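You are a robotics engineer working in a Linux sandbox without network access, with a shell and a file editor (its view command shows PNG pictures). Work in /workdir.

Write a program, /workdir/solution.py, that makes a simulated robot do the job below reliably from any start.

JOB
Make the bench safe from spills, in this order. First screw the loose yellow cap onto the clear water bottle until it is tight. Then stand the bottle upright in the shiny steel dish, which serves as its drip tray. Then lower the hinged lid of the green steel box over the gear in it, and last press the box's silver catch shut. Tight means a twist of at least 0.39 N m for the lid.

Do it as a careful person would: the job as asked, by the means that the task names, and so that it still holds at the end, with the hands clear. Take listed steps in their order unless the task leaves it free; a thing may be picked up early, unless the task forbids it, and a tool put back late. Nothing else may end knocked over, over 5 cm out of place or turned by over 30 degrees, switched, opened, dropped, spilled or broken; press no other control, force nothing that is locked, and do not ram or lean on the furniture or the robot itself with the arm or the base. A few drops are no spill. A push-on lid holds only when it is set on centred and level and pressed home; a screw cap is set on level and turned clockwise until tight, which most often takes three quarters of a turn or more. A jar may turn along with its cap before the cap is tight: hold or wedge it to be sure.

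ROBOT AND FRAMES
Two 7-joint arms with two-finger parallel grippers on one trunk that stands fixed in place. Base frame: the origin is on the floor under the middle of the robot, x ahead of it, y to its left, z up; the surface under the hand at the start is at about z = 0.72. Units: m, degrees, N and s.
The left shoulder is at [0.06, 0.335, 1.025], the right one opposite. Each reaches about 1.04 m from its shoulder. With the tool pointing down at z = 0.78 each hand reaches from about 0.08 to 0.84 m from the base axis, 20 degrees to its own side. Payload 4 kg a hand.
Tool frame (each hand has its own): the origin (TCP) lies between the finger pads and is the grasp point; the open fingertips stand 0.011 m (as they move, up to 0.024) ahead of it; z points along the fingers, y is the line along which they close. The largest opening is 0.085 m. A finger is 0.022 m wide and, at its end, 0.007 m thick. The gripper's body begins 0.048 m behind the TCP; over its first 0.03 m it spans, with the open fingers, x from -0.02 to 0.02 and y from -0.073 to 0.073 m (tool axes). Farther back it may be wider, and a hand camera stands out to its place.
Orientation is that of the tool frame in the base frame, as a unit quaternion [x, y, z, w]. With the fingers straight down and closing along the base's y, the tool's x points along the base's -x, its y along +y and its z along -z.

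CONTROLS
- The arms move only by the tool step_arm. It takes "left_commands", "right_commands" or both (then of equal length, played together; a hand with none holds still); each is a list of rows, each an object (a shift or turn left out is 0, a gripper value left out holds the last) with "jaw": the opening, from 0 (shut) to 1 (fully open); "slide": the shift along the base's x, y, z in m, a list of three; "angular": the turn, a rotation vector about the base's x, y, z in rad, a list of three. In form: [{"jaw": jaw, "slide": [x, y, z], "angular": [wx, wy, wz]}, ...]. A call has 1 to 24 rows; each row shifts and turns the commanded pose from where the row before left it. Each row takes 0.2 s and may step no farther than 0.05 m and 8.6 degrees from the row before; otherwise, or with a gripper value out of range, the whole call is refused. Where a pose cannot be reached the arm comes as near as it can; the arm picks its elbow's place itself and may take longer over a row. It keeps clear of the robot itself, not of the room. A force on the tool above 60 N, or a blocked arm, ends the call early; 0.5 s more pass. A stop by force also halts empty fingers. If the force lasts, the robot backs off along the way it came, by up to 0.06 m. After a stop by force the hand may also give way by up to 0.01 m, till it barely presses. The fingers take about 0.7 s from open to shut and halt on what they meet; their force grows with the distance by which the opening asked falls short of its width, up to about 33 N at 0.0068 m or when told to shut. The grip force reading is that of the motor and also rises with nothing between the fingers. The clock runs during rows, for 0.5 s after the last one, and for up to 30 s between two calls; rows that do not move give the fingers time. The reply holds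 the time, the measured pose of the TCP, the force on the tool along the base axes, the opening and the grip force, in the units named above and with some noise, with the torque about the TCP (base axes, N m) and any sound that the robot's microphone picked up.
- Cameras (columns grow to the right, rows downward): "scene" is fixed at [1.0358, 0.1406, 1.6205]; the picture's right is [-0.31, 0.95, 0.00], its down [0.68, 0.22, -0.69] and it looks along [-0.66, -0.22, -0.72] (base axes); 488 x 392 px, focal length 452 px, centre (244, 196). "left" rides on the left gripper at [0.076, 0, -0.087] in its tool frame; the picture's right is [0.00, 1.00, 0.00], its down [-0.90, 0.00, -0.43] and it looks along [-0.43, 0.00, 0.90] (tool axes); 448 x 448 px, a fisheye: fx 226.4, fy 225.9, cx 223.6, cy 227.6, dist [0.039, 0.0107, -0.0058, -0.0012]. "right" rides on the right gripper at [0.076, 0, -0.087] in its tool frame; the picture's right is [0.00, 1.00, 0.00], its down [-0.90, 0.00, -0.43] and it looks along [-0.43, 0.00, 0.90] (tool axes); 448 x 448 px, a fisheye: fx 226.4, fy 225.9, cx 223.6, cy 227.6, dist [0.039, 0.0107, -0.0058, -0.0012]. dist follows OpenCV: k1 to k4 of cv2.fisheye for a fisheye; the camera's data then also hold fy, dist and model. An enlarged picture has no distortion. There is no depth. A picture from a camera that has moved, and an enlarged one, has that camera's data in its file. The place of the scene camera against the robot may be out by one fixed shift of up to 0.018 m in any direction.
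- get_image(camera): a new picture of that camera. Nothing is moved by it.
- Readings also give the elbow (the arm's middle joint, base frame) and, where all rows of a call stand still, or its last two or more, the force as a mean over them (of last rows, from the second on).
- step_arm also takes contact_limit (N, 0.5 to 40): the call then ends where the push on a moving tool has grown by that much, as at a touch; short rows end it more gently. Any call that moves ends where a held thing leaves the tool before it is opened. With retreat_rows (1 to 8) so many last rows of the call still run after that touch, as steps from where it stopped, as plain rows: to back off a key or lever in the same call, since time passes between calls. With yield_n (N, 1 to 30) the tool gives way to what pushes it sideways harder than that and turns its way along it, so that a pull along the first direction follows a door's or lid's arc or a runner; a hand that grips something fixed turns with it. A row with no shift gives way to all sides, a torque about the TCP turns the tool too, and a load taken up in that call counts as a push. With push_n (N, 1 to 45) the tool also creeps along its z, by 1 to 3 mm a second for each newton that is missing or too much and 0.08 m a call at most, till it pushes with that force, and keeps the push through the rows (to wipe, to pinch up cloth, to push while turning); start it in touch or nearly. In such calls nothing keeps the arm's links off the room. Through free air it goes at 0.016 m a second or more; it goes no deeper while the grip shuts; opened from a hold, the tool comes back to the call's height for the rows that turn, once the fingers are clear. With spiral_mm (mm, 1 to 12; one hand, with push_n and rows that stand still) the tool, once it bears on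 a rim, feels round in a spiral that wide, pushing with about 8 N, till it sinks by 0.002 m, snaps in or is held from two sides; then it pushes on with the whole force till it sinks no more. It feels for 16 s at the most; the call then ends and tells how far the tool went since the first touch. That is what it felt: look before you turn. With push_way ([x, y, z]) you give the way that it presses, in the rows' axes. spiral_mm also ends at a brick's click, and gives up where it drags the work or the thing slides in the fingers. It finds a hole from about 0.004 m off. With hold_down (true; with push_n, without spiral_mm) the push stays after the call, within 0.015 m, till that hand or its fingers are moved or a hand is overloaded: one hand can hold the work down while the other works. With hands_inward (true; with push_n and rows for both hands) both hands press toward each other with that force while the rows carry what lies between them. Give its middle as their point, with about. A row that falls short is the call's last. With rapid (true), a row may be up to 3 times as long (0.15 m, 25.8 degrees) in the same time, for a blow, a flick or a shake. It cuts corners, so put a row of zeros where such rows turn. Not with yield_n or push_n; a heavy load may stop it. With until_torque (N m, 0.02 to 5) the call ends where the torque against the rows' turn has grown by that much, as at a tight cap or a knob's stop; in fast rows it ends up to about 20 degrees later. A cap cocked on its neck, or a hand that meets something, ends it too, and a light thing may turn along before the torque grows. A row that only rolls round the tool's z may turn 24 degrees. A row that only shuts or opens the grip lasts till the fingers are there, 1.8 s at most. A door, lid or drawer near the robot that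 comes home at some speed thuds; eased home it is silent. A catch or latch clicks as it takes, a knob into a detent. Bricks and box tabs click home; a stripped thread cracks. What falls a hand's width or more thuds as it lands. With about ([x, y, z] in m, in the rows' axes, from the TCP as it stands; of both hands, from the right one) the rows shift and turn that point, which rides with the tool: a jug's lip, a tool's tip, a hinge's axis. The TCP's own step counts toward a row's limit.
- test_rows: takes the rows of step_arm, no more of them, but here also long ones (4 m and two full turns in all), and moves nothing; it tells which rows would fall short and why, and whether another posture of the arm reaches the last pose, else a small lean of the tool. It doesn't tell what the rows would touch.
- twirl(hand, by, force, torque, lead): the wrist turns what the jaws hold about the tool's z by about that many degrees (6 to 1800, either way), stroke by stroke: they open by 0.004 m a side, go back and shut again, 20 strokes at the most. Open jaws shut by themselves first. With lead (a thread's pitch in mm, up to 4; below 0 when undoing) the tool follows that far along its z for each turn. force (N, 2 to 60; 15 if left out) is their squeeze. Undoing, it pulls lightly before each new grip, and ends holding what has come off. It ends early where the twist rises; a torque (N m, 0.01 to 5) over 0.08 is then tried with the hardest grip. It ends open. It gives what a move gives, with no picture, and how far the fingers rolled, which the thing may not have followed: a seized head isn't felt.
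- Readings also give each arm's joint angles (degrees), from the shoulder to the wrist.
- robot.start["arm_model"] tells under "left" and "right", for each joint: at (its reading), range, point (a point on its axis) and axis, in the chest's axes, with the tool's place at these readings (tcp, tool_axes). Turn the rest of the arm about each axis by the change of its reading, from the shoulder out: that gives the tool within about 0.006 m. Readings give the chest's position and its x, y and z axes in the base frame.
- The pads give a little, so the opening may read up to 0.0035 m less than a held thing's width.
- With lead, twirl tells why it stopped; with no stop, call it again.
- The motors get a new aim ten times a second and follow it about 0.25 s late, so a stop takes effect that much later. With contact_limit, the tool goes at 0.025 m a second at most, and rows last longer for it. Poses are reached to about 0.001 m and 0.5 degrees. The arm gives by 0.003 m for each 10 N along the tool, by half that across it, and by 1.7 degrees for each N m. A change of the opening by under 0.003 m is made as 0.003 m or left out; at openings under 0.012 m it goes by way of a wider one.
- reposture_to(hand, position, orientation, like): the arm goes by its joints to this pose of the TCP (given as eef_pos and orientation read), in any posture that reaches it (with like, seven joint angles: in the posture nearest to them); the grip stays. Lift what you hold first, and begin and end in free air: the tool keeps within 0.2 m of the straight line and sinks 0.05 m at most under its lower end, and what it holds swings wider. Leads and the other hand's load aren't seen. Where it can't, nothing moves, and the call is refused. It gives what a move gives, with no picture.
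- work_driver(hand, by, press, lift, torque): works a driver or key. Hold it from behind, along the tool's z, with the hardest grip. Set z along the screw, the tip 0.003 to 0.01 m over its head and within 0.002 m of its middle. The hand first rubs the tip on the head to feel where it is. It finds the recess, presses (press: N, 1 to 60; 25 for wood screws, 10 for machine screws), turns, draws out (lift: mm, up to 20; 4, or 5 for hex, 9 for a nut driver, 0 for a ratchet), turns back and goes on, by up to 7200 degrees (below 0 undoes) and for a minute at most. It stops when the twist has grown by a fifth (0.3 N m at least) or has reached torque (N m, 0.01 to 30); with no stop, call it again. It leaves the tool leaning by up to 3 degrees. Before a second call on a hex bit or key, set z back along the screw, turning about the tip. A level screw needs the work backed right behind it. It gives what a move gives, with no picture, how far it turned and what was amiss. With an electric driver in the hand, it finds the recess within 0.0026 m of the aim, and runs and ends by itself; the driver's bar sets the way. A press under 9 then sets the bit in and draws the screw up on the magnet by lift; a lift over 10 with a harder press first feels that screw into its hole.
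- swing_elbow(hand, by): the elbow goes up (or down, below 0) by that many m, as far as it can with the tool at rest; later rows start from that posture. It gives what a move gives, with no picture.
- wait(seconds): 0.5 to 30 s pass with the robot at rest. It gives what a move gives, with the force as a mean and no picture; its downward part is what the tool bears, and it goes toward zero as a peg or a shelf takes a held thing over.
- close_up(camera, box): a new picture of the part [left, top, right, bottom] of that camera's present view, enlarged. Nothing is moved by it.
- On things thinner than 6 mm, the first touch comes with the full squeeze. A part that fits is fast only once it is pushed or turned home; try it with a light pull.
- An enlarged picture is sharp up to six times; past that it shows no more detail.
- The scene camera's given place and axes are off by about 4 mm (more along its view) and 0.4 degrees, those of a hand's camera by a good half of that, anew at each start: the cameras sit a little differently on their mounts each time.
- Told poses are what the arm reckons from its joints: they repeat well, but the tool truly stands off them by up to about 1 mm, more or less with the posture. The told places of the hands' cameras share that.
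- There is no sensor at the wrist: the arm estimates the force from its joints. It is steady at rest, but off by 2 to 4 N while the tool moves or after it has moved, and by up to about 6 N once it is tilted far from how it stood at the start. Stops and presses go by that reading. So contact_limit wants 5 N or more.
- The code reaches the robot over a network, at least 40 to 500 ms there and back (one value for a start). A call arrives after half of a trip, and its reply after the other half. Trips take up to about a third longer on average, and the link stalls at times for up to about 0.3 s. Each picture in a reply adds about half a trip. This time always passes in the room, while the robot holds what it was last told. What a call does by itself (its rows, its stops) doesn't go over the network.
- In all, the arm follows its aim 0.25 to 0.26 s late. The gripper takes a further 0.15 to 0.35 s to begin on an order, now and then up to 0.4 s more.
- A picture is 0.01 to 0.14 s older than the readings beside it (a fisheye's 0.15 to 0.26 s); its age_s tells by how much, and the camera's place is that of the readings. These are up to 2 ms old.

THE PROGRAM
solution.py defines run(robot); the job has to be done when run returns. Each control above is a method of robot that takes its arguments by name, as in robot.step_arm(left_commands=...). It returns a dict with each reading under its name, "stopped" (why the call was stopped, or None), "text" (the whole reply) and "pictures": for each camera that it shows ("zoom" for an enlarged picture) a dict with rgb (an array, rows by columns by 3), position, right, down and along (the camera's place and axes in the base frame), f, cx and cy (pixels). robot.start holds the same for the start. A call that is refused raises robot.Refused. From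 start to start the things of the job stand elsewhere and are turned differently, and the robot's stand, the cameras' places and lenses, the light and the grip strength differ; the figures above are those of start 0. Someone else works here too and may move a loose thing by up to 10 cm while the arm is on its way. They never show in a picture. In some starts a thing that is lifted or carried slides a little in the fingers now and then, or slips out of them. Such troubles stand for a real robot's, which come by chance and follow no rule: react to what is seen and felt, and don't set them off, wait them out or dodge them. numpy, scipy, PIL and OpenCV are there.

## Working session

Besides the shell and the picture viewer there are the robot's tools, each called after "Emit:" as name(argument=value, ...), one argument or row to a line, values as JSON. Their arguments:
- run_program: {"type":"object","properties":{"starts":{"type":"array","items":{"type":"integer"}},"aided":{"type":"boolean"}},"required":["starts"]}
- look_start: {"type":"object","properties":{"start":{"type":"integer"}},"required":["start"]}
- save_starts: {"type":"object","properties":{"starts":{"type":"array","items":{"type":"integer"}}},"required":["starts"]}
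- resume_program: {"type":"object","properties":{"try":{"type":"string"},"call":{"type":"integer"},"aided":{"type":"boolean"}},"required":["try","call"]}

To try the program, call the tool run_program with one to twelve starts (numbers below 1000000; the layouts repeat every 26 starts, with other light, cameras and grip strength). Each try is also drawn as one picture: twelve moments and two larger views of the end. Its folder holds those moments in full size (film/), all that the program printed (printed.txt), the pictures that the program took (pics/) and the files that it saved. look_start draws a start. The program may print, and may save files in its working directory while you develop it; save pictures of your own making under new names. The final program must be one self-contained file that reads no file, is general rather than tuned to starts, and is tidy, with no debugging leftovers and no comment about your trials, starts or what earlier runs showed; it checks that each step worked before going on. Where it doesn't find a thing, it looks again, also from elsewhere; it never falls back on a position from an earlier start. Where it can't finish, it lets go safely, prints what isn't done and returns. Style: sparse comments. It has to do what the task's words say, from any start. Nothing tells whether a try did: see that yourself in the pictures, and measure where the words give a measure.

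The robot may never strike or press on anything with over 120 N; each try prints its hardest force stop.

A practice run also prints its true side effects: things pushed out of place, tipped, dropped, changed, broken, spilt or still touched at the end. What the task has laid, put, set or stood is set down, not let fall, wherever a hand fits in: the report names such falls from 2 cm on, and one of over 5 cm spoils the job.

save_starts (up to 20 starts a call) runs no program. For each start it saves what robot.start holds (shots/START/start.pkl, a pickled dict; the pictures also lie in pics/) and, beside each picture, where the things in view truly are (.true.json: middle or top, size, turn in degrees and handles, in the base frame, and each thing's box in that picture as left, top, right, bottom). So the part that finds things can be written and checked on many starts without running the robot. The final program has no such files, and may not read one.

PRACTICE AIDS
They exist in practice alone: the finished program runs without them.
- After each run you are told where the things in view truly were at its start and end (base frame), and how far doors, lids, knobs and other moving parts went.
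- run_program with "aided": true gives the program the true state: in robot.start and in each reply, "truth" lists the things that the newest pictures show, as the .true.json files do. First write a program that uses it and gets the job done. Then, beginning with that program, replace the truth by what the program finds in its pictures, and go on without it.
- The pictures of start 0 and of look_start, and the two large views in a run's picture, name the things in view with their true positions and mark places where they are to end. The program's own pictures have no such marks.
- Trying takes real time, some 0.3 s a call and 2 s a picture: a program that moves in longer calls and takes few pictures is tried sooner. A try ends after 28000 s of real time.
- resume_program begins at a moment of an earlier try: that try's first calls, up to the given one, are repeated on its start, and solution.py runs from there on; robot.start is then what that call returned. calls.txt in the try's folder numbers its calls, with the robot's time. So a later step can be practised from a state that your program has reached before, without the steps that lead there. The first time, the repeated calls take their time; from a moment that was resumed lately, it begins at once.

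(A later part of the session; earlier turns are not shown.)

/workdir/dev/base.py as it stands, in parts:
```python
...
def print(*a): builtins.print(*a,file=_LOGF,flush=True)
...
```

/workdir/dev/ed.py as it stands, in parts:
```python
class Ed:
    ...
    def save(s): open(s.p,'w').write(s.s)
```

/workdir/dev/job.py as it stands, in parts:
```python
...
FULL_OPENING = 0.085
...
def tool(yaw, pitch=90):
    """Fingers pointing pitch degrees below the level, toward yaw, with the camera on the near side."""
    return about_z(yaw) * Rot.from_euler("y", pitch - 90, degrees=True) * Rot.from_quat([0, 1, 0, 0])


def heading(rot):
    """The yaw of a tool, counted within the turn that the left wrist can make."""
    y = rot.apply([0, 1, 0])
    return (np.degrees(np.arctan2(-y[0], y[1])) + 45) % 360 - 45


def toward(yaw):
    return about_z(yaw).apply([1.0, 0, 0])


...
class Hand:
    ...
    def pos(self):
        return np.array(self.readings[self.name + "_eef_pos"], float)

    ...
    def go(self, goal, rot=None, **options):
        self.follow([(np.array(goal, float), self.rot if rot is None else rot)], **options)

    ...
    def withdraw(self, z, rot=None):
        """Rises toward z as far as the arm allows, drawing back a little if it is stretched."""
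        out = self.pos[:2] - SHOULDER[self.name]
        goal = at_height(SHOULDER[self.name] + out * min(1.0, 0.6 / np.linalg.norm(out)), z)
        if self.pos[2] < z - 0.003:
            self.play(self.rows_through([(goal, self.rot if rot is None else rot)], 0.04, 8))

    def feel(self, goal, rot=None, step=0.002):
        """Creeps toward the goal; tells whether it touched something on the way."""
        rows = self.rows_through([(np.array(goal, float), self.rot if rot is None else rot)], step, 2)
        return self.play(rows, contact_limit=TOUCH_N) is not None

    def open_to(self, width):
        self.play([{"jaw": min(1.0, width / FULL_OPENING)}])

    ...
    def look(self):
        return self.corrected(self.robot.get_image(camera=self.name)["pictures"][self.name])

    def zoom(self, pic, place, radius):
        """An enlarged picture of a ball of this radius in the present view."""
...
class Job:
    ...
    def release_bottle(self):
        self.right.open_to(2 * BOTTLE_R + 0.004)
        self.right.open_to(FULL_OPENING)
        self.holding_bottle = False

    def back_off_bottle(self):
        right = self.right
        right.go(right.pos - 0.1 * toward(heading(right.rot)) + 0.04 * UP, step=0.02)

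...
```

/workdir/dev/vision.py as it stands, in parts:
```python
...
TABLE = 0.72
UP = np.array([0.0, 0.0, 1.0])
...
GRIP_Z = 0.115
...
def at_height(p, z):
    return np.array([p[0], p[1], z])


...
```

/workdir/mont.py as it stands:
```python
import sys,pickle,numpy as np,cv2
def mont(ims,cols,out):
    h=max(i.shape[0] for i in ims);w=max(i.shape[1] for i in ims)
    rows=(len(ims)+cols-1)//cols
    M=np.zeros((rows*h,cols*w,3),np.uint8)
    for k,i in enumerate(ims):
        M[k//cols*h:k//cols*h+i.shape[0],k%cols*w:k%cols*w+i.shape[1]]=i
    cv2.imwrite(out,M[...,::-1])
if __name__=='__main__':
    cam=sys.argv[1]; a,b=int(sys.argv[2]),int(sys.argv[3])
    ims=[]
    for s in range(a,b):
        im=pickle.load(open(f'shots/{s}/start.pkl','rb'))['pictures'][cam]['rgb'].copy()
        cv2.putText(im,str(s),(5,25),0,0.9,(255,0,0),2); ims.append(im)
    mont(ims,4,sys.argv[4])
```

View /workdir/runs/030_start123/film.png

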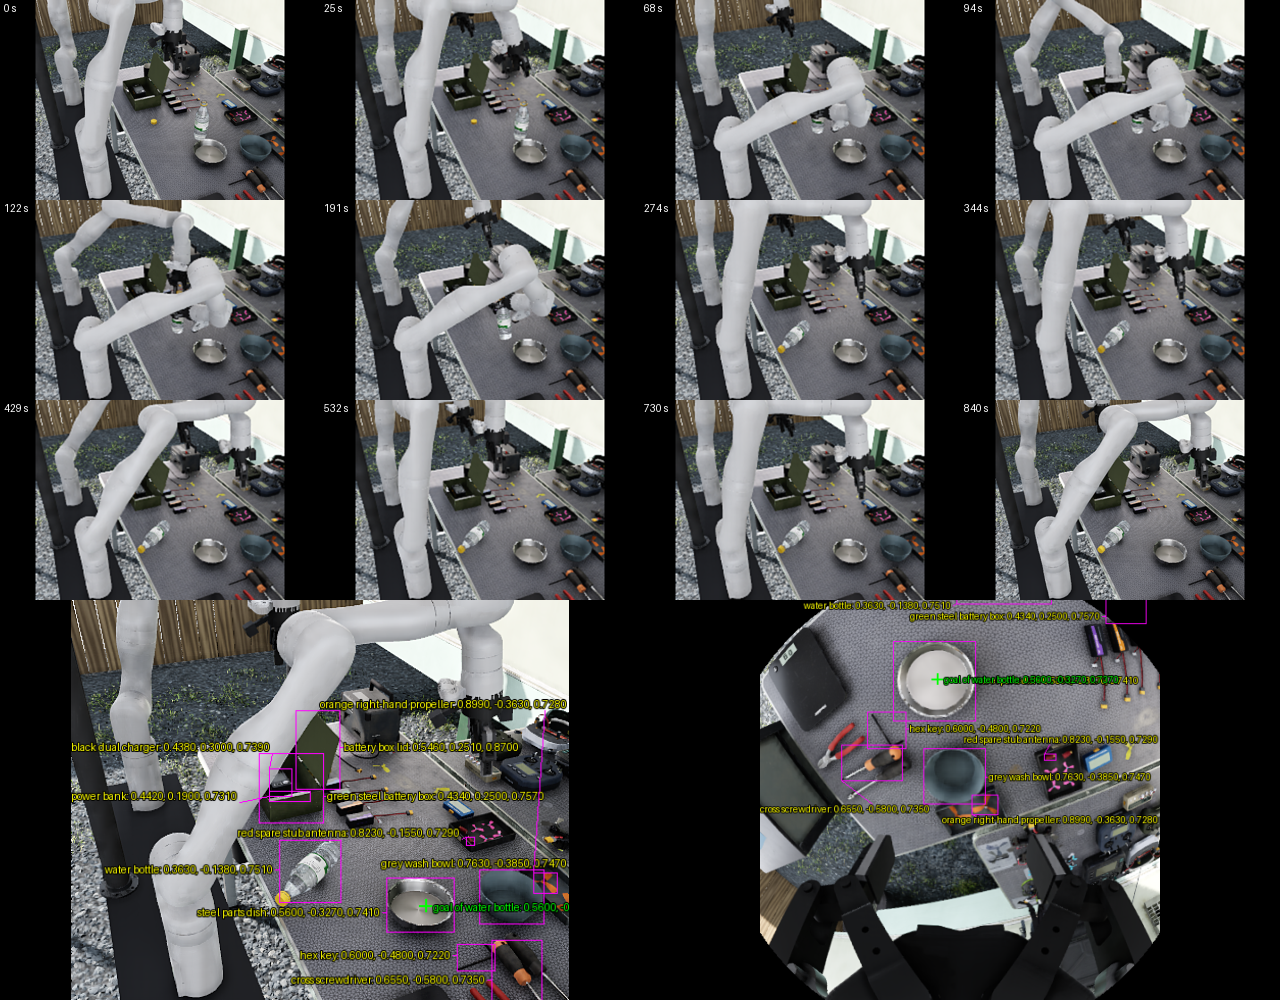

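```bash
cd /workdir && ls runs/030_start123/film; sed -n 105,125p runs/030_start123/calls.txt | cut -c1-200; grep -n -B3 -A14 "held thing left" runs/028_start123/dev.txt | cut -c1-200 | head -30;  grep -n -B3 -A14 "held thing left" runs/026_start105/dev.txt | cut -c1-200 | head -30
cat > /workdir/dev/probe1.py <<'EOF'


def run(robot):
    from PIL import Image
    job = Job(robot); right = job.right
    def snap(tag):
        for c in ("right", "scene"):
            Image.fromarray(robot.get_image(camera=c)["pictures"][c]["rgb"]).save(f"p_{tag}_{c}.png")
        print(tag, right.pos.round(4), right.width, right.readings["right_ft_force"])
    snap("0")
    right.feel(at_height(right.pos, TABLE + GRIP_Z - 0.01)); snap("1")
    job.release_bottle(); snap("2")
    right.open_to(FULL_OPENING)
    job.back_off_bottle(); snap("3")
    right.withdraw(1.08); snap("4")
EOF
cat dev/vision.py dev/job.py dev/probe1.py > solution.py
```

```text
00_0s.png
01_25s.png
02_68s.png
03_94s.png
04_122s.png
05_191s.png
06_274s.png
07_344s.png
08_429s.png
09_532s.png
10_730s.png
11_840s.png
105 174.1 s close_up
106 175.9 s step_arm
107 177.6 s step_arm
108 180.7 s step_arm
109 181.0 s get_image
110 181.4 s close_up
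111 184.6 s step_arm
112 185.6 s step_arm
113 188.1 s step_arm
114 189.5 s step_arm
115 190.9 s step_arm
116 191.9 s step_arm
117 194.0 s step_arm
118 195.6 s step_arm
119 207.8 s reposture_to
120 210.0 s reposture_to
121 211.1 s step_arm
122 211.4 s get_image
123 212.2 s close_up
124 212.8 s close_up
125 213.6 s close_up
80-CALL 107 tighten step_arm left t 177.8 [0.5106, -0.1009, 1.0798] w 0.0853 F [-1.1, -0.7, 0.2] j [41, 51, -14, 22, 11, 107, 89] 
81-CALL 108 stand_in_dish step_arm left t 180.8 [0.499, 0.0011, 1.1606] w 0.0853 F [0.3, -0.5, 1.6] j [25, 25, -27, 57, 18, 87, 155] 
82-SEAT 0/-0/0/0.95 56 [ 0.5101 -0.1006  0.72  ] tilt 0.1
83:CALL 111 carry_bottle step_arm right t 184.3 [0.5107, -0.0999, 0.9018] w 0.042 F [3.1, 0.1, -3.7] j [-22, 52, -29, 95, -44, 59, -49] EXTRA ['stopped in row 9 (right hand): the held thing left the t
84:PRINT Trying to stand the bottle in the dish: the right hand was stopped in row 9 (right hand): the held thing left the tool; the commanded pose is now the measured one
85-CALL 112 free_left step_arm left t 185.3 [0.4991, 0.0006, 1.1605] w 0.0853 F [0.3, -0.6, 1.1] j [25, 25, -27, 57, 18, 87, 155] 
86-CALL 113 free_right step_arm right t 186.8 [0.5108, -0.0989, 0.9015] w 0.0404 F [3.1, -2.3, -2.3] j [-22, 52, -29, 95, -44, 59, -49] EXTRA ["stopped in row 3 (right hand): the force on the tool cha
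87-CALL 114 release_bottle step_arm right t 188.4 [0.5105, -0.0998, 0.9016] w 0.068 F [2.2, -0.7, -3.6] j [-22, 52, -29, 95, -44, 59, -49] 
88-CALL 115 release_bottle step_arm right t 190.1 [0.5105, -0.0998, 0.9017] w 0.0848 F [2.1, -0.7, -3.6] j [-22, 52, -29, 95, -44, 59, -49] 
89-CALL 116 free_right step_arm right t 191.1 [0.5105, -0.0998, 0.9017] w 0.0848 F [2.2, -0.6, -3.7] j [-22, 52, -29, 95, -44, 59, -49] 
90-CALL 117 back_off_bottle step_arm right t 193.8 [0.5282, -0.1983, 0.9411] w 0.0848 F [0.9, -0.7, -1.7] j [-29, 50, -26, 87, -38, 74, -51] 
91-CALL 118 free_right step_arm right t 195.4 [0.5276, -0.1987, 1.0802] w 0.0848 F [-0.3, -0.5, -2.0] j [-30, 39, -28, 78, -40, 87, -65] 
92-CALL 119 survey/to_lookout reposture_to right t 207.6 [0.52, -0.3797, 1.1193] w 0.0848 F [1.3, -0.3, -1.5] j [-6, 14, -3, 78, 4, 79, 158] 
93-CALL 120 survey/to_lookout reposture_to left t 209.8 [0.4799, 0.2504, 1.1198] w 0.0853 F [-2.0, -0.6, 1.3] j [12, 9, -2, 84, 4, 78, 156] 
94-CALL 121 survey step_arm left t 210.9 [0.4804, 0.2493, 1.1201] w 0.0853 F [-1.2, -0.7, 1.9] j [12, 9, -2, 84, 5, 78, 155] 
95-FIT survey/search_bottle/measure_bottle/measure_top 58 yellow [ 0.5085 -0.0868  0.9333] d [ 2.5 -4.8  3.3] rot [0. 0. 0.] q 0.88
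96-FIT survey/measure_box 58 olive [0.5197 0.248  0.79  ] d [3.7 4.  0. ] rot [0.  0.  0.4] q 0.92
97-CALL 124 survey step_arm right t 213.3 [0.52, -0.38, 1.1203] w 0.0848 F [2.5, -1.4, -1.5] j [-6, 14, -3, 78, 4, 79, 158] 
98-CALL 126 survey step_arm left t 215.9 [0.4996, 0.0406, 1.1195] w 0.0853 F [0.4, 0.3, 1.7] j [29, 24, -12, 64, 10, 84, 150] 
78-CALL 105 tighten step_arm left t 159.4 [0.4202, -0.1713, 0.9525] w 0.0851 F [-1.6, -0.9, 0.5] j [48, 48, -16, 52, 12, 81, 74] 
79-CALL 106 tighten step_arm left t 160.9 [0.419, -0.1713, 1.0796] w 0.0851 F [-0.4, -0.4, 0.2] j [51, 49, -16, 26, 12, 105, 77] 
80-CALL 107 stand_in_dish step_arm left t 163.8 [0.501, -0.0001, 1.16] w 0.0851 F [-0.9, -0.4, -0.3] j [24, 26, -29, 57, 18, 87, 154] 
81:CALL 108 stand_in_dish step_arm right t 165.9 [0.4202, -0.1709, 0.9001] w 0.0414 F [1.0, 1.3, -0.7] j [-17, 49, -13, 95, -36, 80, -34] EXTRA ['stopped in row 6 (right hand): the held thing left the
82:PRINT Trying to stand the bottle in the dish: the right hand was stopped in row 6 (right hand): the held thing left the tool; the commanded pose is now the measured one
83-CALL 109 free_left step_arm left t 166.8 [0.5013, -0.0001, 1.1599] w 0.0851 F [-1.3, -0.4, 1.1] j [24, 26, -28, 57, 18, 87, 154] 
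84-CALL 110 free_right step_arm right t 168.3 [0.4202, -0.171, 0.9001] w 0.0851 F [1.2, 1.4, -0.8] j [-17, 49, -13, 95, -36, 80, -34] 
85-CALL 111 back_off_bottle step_arm right t 170.3 [0.4714, -0.2575, 0.9402] w 0.0851 F [0.2, -0.6, 1.9] j [-22, 51, -11, 78, -32, 97, -38] 
86-CALL 112 free_right step_arm right t 171.8 [0.4705, -0.2571, 1.0807] w 0.0851 F [-0.5, 0.7, -1.0] j [-22, 41, -12, 69, -36, 111, -50] 
87-CALL 113 survey/to_lookout reposture_to right t 183.1 [0.5197, -0.3798, 1.1197] w 0.0851 F [-0.5, 0.7, -1.8] j [-7, 13, -4, 78, 4, 79, 158] 
88-CALL 114 survey/to_lookout reposture_to left t 185.2 [0.4801, 0.2511, 1.1208] w 0.0851 F [-0.5, -0.4, 1.6] j [12, 9, -2, 84, 4, 78, 156] 
89-CALL 115 survey step_arm left t 186.1 [0.4799, 0.2496, 1.1195] w 0.0851 F [-0.8, -0.4, 0.7] j [12, 9, -2, 84, 4, 78, 156] 
90-FIT survey/search_cap/measure_cap 55 yellow [0.6297 0.0198 0.7308] d [ -0.3 -10.2   4.3] rot [0. 0. 0.] q 0.14
91-FIT survey/search_cap/measure_cap 55 yellow [0.6284 0.0337 0.7367] d [ 3.3 -0.5  0.7] rot [-14.1   0.    0. ] q 0.21
92-FIT survey/search_cap/measure_cap 55 yellow [0.6284 0.0335 0.7366] d [ 3.3 -0.6  0.6] rot [14.1  0.   0. ] q 0.18
93-FIT survey/search_cap/measure_cap 55 yellow [0.6275 0.0285 0.737 ] d [ 2.3 -5.6  1. ] rot [19.9  0.   0. ] q 0.22
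94-FIT survey/search_cap/measure_cap 55 yellow [0.6221 0.0239 0.7368] d [ -3.1 -10.2   0.8] rot [5. 0. 0.] q 0.15
95-FIT survey/search_cap/measure_cap 55 yellow [0.6226 0.0232 0.737 ] d [ -2.5 -10.9   1. ] rot [ 0.7  0.  -0. ] q 0.23
96-FIT survey/search_cap/measure_cap 55 yellow [0.6247 0.0228 0.737 ] d [ -0.5 -11.4   1. ] rot [ 7.3  0.  -0. ] q 0.15
```

Emit:
resume_program(
  try="030_start123",
  call=112,
)

```text
start 123: the program ran to its end; ended at 202 s after 16 calls; force stops 0; side effects: water bottle/cap is still touched; picture: runs/031_start123/film.png
truly, at the start (base frame, m): water bottle middle [0.59, -0.191, 0.826], turned -90.0 degrees; steel parts dish middle [0.56, -0.327, 0.741], turned 83.0 degrees; battery box lid middle [0.546, 0.251, 0.87], turned to 105.0 degrees (shut 0.0, open 105.0); battery box catch middle [0.353, 0.246, 0.799], turned to 90.0 degrees (shut 0.0, open 90.0); lid middle [0.42, 0.0, 0.726], turned -90.0 degrees
truly, at the end (base frame, m): water bottle middle [0.534, -0.23, 1.016], turned -67.0 degrees; steel parts dish middle [0.56, -0.327, 0.741], turned 83.0 degrees; battery box lid middle [0.546, 0.251, 0.87], turned to 105.0 degrees (shut 0.0, open 105.0); battery box catch middle [0.353, 0.246, 0.799], turned to 90.0 degrees (shut 0.0, open 90.0); lid middle [0.531, -0.221, 1.119], turned -26.0 degrees; purple flight battery middle [0.601, 0.032, 0.733], turned -4.0 degrees; purple battery lead middle [0.681, 0.033, 0.728]; orange flight battery middle [0.601, 0.098, 0.733], turned 1.0 degrees
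truly, parts that move: battery box lid turns from 0 (shut) to 105 (open) degrees: 105 at the start, 105 to 105 on the way, 105 at the end; battery box catch turns from 0 (shut) to 90 (open) degrees: 90 at the start, 90 to 90 on the way, 90 at the end
0 [ 0.5093 -0.0998  0.9001] 0.0335 [0.4, -0.7, -2.6]
1 [ 0.5098 -0.0994  0.8916] 0.0335 [1.2, -0.5, -1.1]
2 [ 0.5093 -0.1003  0.8916] 0.0853 [2.6, -1.7, -1.7]
3 [ 0.5282 -0.1987  0.9307] 0.0853 [4.1, -0.1, -7.6]
4 [ 0.528  -0.1982  1.0794] 0.0853 [2.7, -0.5, -8.3]
```

```bash
cd /workdir && python3 - <<'EOF'
import cv2
from mont import mont
ims=[]
for c in('right','scene'):
    for t in '0234':
        ims.append(cv2.resize(cv2.imread(f'runs/031_start123/p_{t}_{c}.png')[...,::-1].copy(),(448,448)))
mont(ims,4,'dev/o.png')
EOF
```

```text
(no output)
```

View /workdir/dev/o.png

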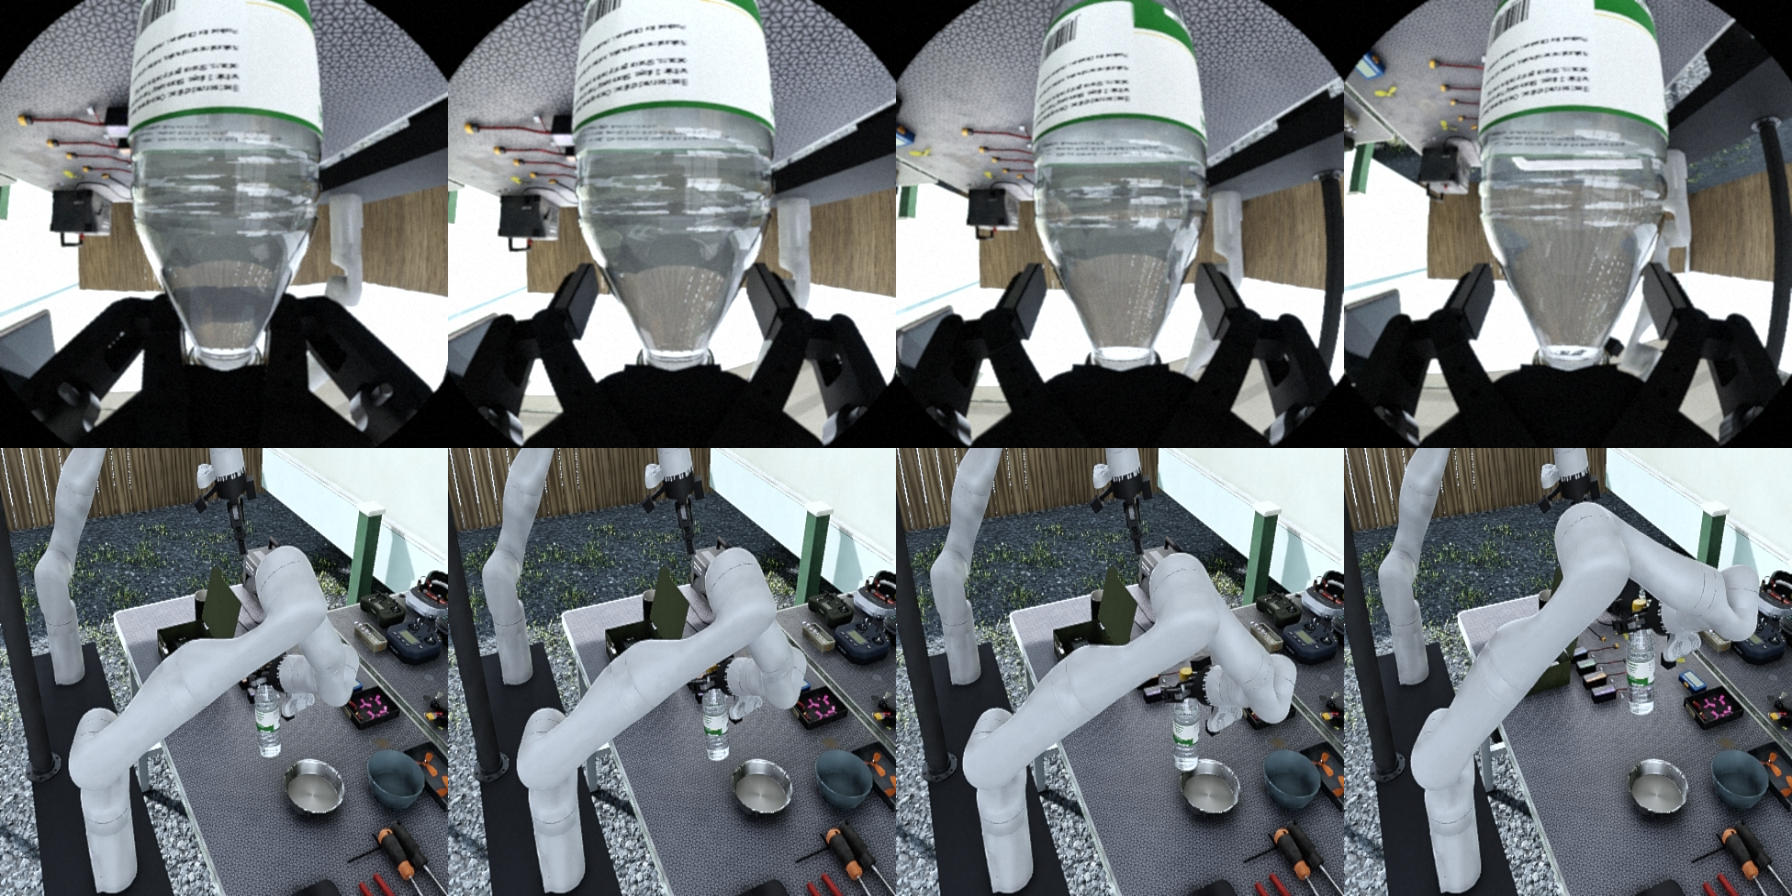

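```bash
cd /workdir && cat > /workdir/dev/probe1.py <<'EOF'


def run(robot):
    from PIL import Image
    job = Job(robot); right = job.right
    def snap(tag):
        for c in ("right", "scene"):
            o = robot.get_image(camera=c)
            Image.fromarray(o["pictures"][c]["rgb"]).save(f"p_{tag}_{c}.png")
        T = {t["name"]: (t["centre"], t.get("tilt")) for t in o.get("truth", []) if t["name"] in ("water bottle", "lid")}
        print(tag, right.pos.round(4), right.width, right.readings["right_ft_force"], right.readings["right_ft_torque"], T)
    snap("0")
    right.feel(at_height(right.pos, TABLE + GRIP_Z - 0.01)); snap("1")
    job.release_bottle(); snap("2")
    for k in range(4):
        right.go(right.pos - 0.012 * toward(heading(right.rot)), step=0.004); snap("3%d" % k)
    job.back_off_bottle(); snap("4")
EOF
cat dev/vision.py dev/job.py dev/probe1.py > solution.py
```

```text
(no output)
```

Emit:
resume_program(
  try="030_start123",
  call=112,
  aided=true,
)

```text
start 123: the program ran to its end; ended at 209 s after 24 calls; force stops 0; side effects: water bottle/cap is still touched; picture: runs/032_start123/film.png
truly, at the start (base frame, m): water bottle middle [0.59, -0.191, 0.826], turned -90.0 degrees; steel parts dish middle [0.56, -0.327, 0.741], turned 83.0 degrees; battery box lid middle [0.546, 0.251, 0.87], turned to 105.0 degrees (shut 0.0, open 105.0); battery box catch middle [0.353, 0.246, 0.799], turned to 90.0 degrees (shut 0.0, open 90.0); lid middle [0.42, 0.0, 0.726], turned -90.0 degrees
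truly, at the end (base frame, m): water bottle middle [0.542, -0.281, 0.867], turned -66.0 degrees; steel parts dish middle [0.56, -0.328, 0.741], turned 84.0 degrees; battery box lid middle [0.546, 0.251, 0.87], turned to 105.0 degrees (shut 0.0, open 105.0); battery box catch middle [0.353, 0.246, 0.799], turned to 90.0 degrees (shut 0.0, open 90.0); lid middle [0.539, -0.267, 0.969], turned -25.0 degrees; grey wash bowl middle [0.763, -0.385, 0.747], turned -90.0 degrees; hex key middle [0.6, -0.48, 0.722], turned 0.0 degrees; purple flight battery middle [0.601, 0.032, 0.733], turned -4.0 degrees; red spare stub antenna middle [0.823, -0.155, 0.729], turned 169.0 degrees; purple battery lead middle [0.681, 0.033, 0.728]; red spare stub antenna middle [0.835, -0.108, 0.729], turned -166.0 degrees; purple battery plug middle [0.743, 0.022, 0.724], turned -107.0 degrees; cross screwdriver middle [0.655, -0.58, 0.735], turned -92.0 degrees; orange flight battery middle [0.601, 0.098, 0.733], turned 1.0 degrees; pink left-hand push-on propeller middle [0.875, -0.16, 0.725], turned -90.0 degrees; black small parts box middle [0.875, -0.136, 0.732], turned -90.0 degrees
truly, parts that move: battery box lid turns from 0 (shut) to 105 (open) degrees: 105 at the start, 105 to 105 on the way, 105 at the end; battery box catch turns from 0 (shut) to 90 (open) degrees: 90 at the start, 90 to 90 on the way, 90 at the end; battery checker socket slides from 0 (shut) to 0 (open) mm: -0 at the start, -0 to -0 on the way, -0 at the end
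0 [ 0.5093 -0.0998  0.9001] 0.0335 [0.4, -0.7, -2.6] [0.95, 0.28, 0.15] {'water bottle': ([0.517, -0.144, 0.837], 14), 'lid': ([0.513, -0.12, 0.938], 14)}
1 [ 0.5099 -0.0993  0.8917] 0.0335 [2.7, 1.3, -0.1] [0.69, 0.39, 0.46] {'water bottle': ([0.518, -0.143, 0.829], 14), 'lid': ([0.513, -0.119, 0.929], 14)}
2 [ 0.5095 -0.1003  0.8915] 0.0853 [2.2, -0.4, -2.5] [0.75, 0.26, 0.16] {'water bottle': ([0.517, -0.145, 0.829], 13), 'lid': ([0.513, -0.122, 0.93], 13)}
30 [ 0.5117 -0.1124  0.8918] 0.0853 [1.0, 0.6, -2.3] [0.58, 0.24, 0.07] {'water bottle': ([0.518, -0.151, 0.829], 10), 'lid': ([0.515, -0.134, 0.931], 10)}
31 [ 0.5136 -0.1236  0.8914] 0.0853 [-0.5, 1.0, -2.5] [0.6, 0.08, -0.11] {'water bottle': ([0.519, -0.157, 0.828], 6), 'lid': ([0.517, -0.146, 0.931], 6)}
32 [ 0.5163 -0.1354  0.8901] 0.0853 [0.6, 1.1, -6.3] [0.79, 0.21, 0.08] {'water bottle': ([0.521, -0.163, 0.828], 3), 'lid': ([0.519, -0.158, 0.931], 3)}
33 [ 0.518  -0.1466  0.8908] 0.0853 [1.0, 1.3, -8.2] [1.01, 0.29, 0.05] {'water bottle': ([0.523, -0.177, 0.828], 4), 'lid': ([0.521, -0.169, 0.931], 5)}
4 [ 0.5369 -0.2455  0.9309] 0.0853 [1.9, 1.1, -8.3] [0.96, 0.39, 0.26] {'water bottle': ([0.542, -0.28, 0.867], 8), 'lid': ([0.539, -0.267, 0.97], 8)}
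```

```bash
cd /workdir && cat > /workdir/dev/probe1.py <<'EOF'


def run(robot):
    from PIL import Image
    job = Job(robot); right = job.right; left = job.left
    def snap(tag):
        pic = left.look()
        o = robot.get_image(camera="scene")
        z = left.zoom(pic, right.pos + [0.003, -0.02, 0.03], 0.06)
        Image.fromarray(z["rgb"]).save(f"p_{tag}.png")
        T = {t["name"]: (t["centre"], t.get("tilt")) for t in o.get("truth", []) if t["name"] in ("water bottle", "lid")}
        print(tag, right.pos.round(4), right.width, right.readings["right_ft_force"], right.readings["right_ft_torque"], T)
    left.go([0.49, -0.08, 1.03], tool(-75, 80))
    snap("0")
    right.feel(at_height(right.pos, TABLE + GRIP_Z - 0.01)); snap("1")
    job.release_bottle(); snap("2")
    for k in range(3):
        right.go(right.pos - 0.003 * UP, step=0.002); snap("3%d" % k)
    right.go(right.pos - 0.02 * toward(heading(right.rot)), step=0.004); snap("4")
    right.go(right.pos - 0.02 * toward(heading(right.rot)), step=0.004); snap("5")
EOF
cat dev/vision.py dev/job.py dev/probe1.py > solution.py
```

```text
(no output)
```

Emit:
resume_program(
  try="030_start123",
  call=112,
  aided=true,
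)

```text
start 123: the program crashed; ended at 194 s after 4 calls; force stops 0; side effects: water bottle is still touched; water bottle/cap is still touched; picture: runs/033_start123/film.png
truly, at the start (base frame, m): water bottle middle [0.59, -0.191, 0.826], turned -90.0 degrees; steel parts dish middle [0.56, -0.327, 0.741], turned 83.0 degrees; battery box lid middle [0.546, 0.251, 0.87], turned to 105.0 degrees (shut 0.0, open 105.0); battery box catch middle [0.353, 0.246, 0.799], turned to 90.0 degrees (shut 0.0, open 90.0); lid middle [0.42, 0.0, 0.726], turned -90.0 degrees
truly, at the end (base frame, m): water bottle middle [0.517, -0.144, 0.837], turned -67.0 degrees; steel parts dish middle [0.56, -0.327, 0.741], turned 83.0 degrees; battery box lid middle [0.546, 0.251, 0.87], turned to 105.0 degrees (shut 0.0, open 105.0); battery box catch middle [0.353, 0.246, 0.799], turned to 90.0 degrees (shut 0.0, open 90.0); lid middle [0.513, -0.12, 0.938], turned -26.0 degrees; purple flight battery middle [0.601, 0.032, 0.733], turned -4.0 degrees; orange flight battery middle [0.601, 0.098, 0.733], turned 1.0 degrees; purple battery lead middle [0.681, 0.033, 0.728]; purple battery plug middle [0.743, 0.022, 0.724], turned -107.0 degrees; orange battery lead middle [0.681, 0.106, 0.728]; green flight battery middle [0.601, 0.162, 0.733], turned -2.0 degrees; power bank middle [0.442, 0.19, 0.731], turned -90.0 degrees; orange battery plug middle [0.744, 0.101, 0.724], turned -102.0 degrees; green battery lead middle [0.674, 0.166, 0.728]; red spare stub antenna middle [0.823, -0.155, 0.729], turned 169.0 degrees; red spare stub antenna middle [0.835, -0.108, 0.729], turned -166.0 degrees
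truly, parts that move: battery box lid turns from 0 (shut) to 105 (open) degrees: 105 at the start, 105 to 105 on the way, 105 at the end; battery box catch turns from 0 (shut) to 90 (open) degrees: 90 at the start, 90 to 90 on the way, 90 at the end
Traceback (most recent call last):
  File "solution.py", line 1181, in run
    left.go([0.49, -0.08, 1.03], tool(-75, 80))
    ~~~~~~~^^^^^^^^^^^^^^^^^^^^^^^^^^^^^^^^^^^^
  File "solution.py", line 472, in go
    self.follow([(np.array(goal, float), self.rot if rot is None else rot)], **options)
    ~~~~~~~~~~~^^^^^^^^^^^^^^^^^^^^^^^^^^^^^^^^^^^^^^^^^^^^^^^^^^^^^^^^^^^^^^^^^^^^^^^^
  File "solution.py", line 469, in follow
    raise Setback(f"the {self.name} hand cannot reach {np.round(goal, 3)}")
<run_path>.Setback: the left hand cannot reach [ 0.49 -0.08  1.03]
```

```bash
cd /workdir && python3 - <<'EOF'
import cv2,glob
from mont import mont
ims=[cv2.resize(cv2.imread(f)[...,::-1].copy(),(448,448)) for f in sorted(glob.glob('runs/033_start123/p_*.png'))]
ims=[((im/255.)**0.55*255).astype('uint8') for im in ims]
mont(ims,4,'dev/o.png')
EOF
```

```text
Traceback (most recent call last):
  File "<stdin>", line 5, in <module>
  File "/workdir/mont.py", line 3, in mont
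    h=max(i.shape[0] for i in ims);w=max(i.shape[1] for i in ims)
ValueError: max() iterable argument is empty
```

View /workdir/dev/o.png

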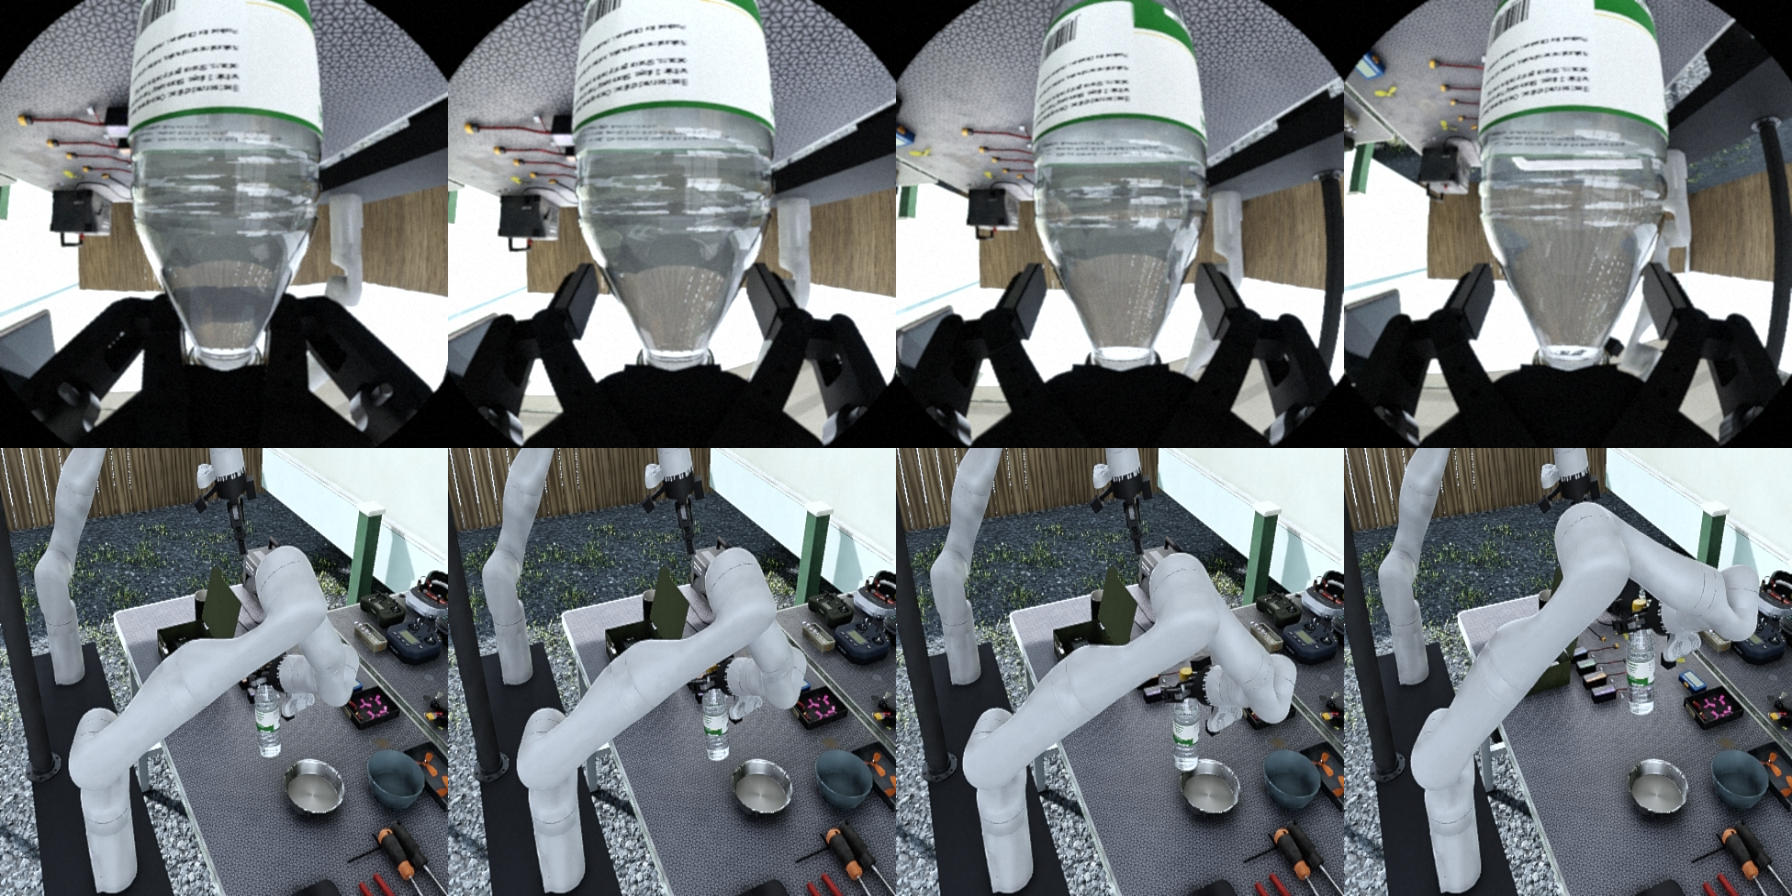

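```bash
cd /workdir && sed -i 's/left.go(\[0.49, -0.08, 1.03\], tool(-75, 80))/left.go([0.50, -0.09, 1.04], tool(0, 90))/' dev/probe1.py && cat dev/vision.py dev/job.py dev/probe1.py > solution.py
```

```text
(no output)
```

Emit:
resume_program(
  try="030_start123",
  call=112,
  aided=true,
)

```text
start 123: the program ran to its end; ended at 212 s after 33 calls; force stops 0; side effects: water bottle is still touched; picture: runs/034_start123/film.png
truly, at the start (base frame, m): water bottle middle [0.59, -0.191, 0.826], turned -90.0 degrees; steel parts dish middle [0.56, -0.327, 0.741], turned 83.0 degrees; battery box lid middle [0.546, 0.251, 0.87], turned to 105.0 degrees (shut 0.0, open 105.0); battery box catch middle [0.353, 0.246, 0.799], turned to 90.0 degrees (shut 0.0, open 90.0); lid middle [0.42, 0.0, 0.726], turned -90.0 degrees
truly, at the end (base frame, m): water bottle middle [0.521, -0.165, 0.827], turned -67.0 degrees; steel parts dish middle [0.56, -0.327, 0.741], turned 83.0 degrees; battery box lid middle [0.546, 0.251, 0.87], turned to 105.0 degrees (shut 0.0, open 105.0); battery box catch middle [0.353, 0.246, 0.799], turned to 90.0 degrees (shut 0.0, open 90.0); lid middle [0.521, -0.162, 0.931], turned -26.0 degrees; purple flight battery middle [0.601, 0.032, 0.733], turned -4.0 degrees; purple battery lead middle [0.681, 0.033, 0.728]; orange flight battery middle [0.601, 0.098, 0.733], turned 1.0 degrees; purple battery plug middle [0.743, 0.022, 0.724], turned -107.0 degrees; orange battery lead middle [0.681, 0.106, 0.728]; green flight battery middle [0.601, 0.162, 0.733], turned -2.0 degrees; red spare stub antenna middle [0.835, -0.108, 0.729], turned -166.0 degrees; orange battery plug middle [0.744, 0.101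, 0.724], turned -102.0 degrees; power bank middle [0.442, 0.19, 0.731], turned -90.0 degrees; grey wash bowl middle [0.763, -0.385, 0.747], turned -90.0 degrees; green battery lead middle [0.674, 0.166, 0.728]
truly, parts that move: battery box lid turns from 0 (shut) to 105 (open) degrees: 105 at the start, 105 to 105 on the way, 105 at the end; battery box catch turns from 0 (shut) to 90 (open) degrees: 90 at the start, 90 to 90 on the way, 90 at the end
0 [ 0.5094 -0.0998  0.9001] 0.0335 [1.5, -0.7, -2.7] [1.19, 0.31, 0.17] {'water bottle': ([0.517, -0.143, 0.837], 14), 'lid': ([0.513, -0.119, 0.938], 14)}
1 [ 0.509  -0.0993  0.8915] 0.0335 [2.4, -1.3, -1.9] [1.07, 0.19, 0.25] {'water bottle': ([0.517, -0.143, 0.829], 14), 'lid': ([0.512, -0.119, 0.929], 14)}
2 [ 0.5096 -0.1004  0.8914] 0.0853 [1.8, -1.9, -2.4] [0.79, 0.35, 0.15] {'water bottle': ([0.517, -0.145, 0.829], 13), 'lid': ([0.512, -0.122, 0.93], 13)}
30 [ 0.5095 -0.1002  0.8884] 0.0853 [0.0, -1.2, -0.8] [0.63, -0.02, -0.06] {'water bottle': ([0.517, -0.145, 0.829], 13), 'lid': ([0.512, -0.121, 0.93], 13)}
31 [ 0.5092 -0.1002  0.8851] 0.0853 [0.4, -1.3, -0.8] [0.65, 0.02, 0.06] {'water bottle': ([0.517, -0.144, 0.829], 13), 'lid': ([0.512, -0.12, 0.93], 13)}
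32 [ 0.5096 -0.1003  0.8828] 0.0853 [-0.1, -1.2, -0.9] [0.63, 0.03, -0.05] {'water bottle': ([0.517, -0.144, 0.829], 14), 'lid': ([0.512, -0.12, 0.929], 14)}
4 [ 0.5129 -0.1202  0.8827] 0.0853 [2.3, 1.4, -2.6] [0.69, 0.39, 0.26] {'water bottle': ([0.519, -0.155, 0.829], 8), 'lid': ([0.516, -0.141, 0.931], 8)}
5 [ 0.5167 -0.139   0.8823] 0.0853 [0.6, -0.9, -3.3] [0.92, 0.33, 0.02] {'water bottle': ([0.521, -0.165, 0.827], 2), 'lid': ([0.521, -0.162, 0.931], 2)}
```

```bash
cd /workdir && python3 - <<'EOF'
import cv2,glob
from mont import mont
ims=[cv2.resize(cv2.imread(f)[...,::-1].copy(),(400,400)) for f in sorted(glob.glob('runs/034_start123/p_*.png'))]
ims=[((im/255.)**0.55*255).astype('uint8') for im in ims]
mont(ims,4,'dev/o.png')
EOF
```

```text
(no output)
```

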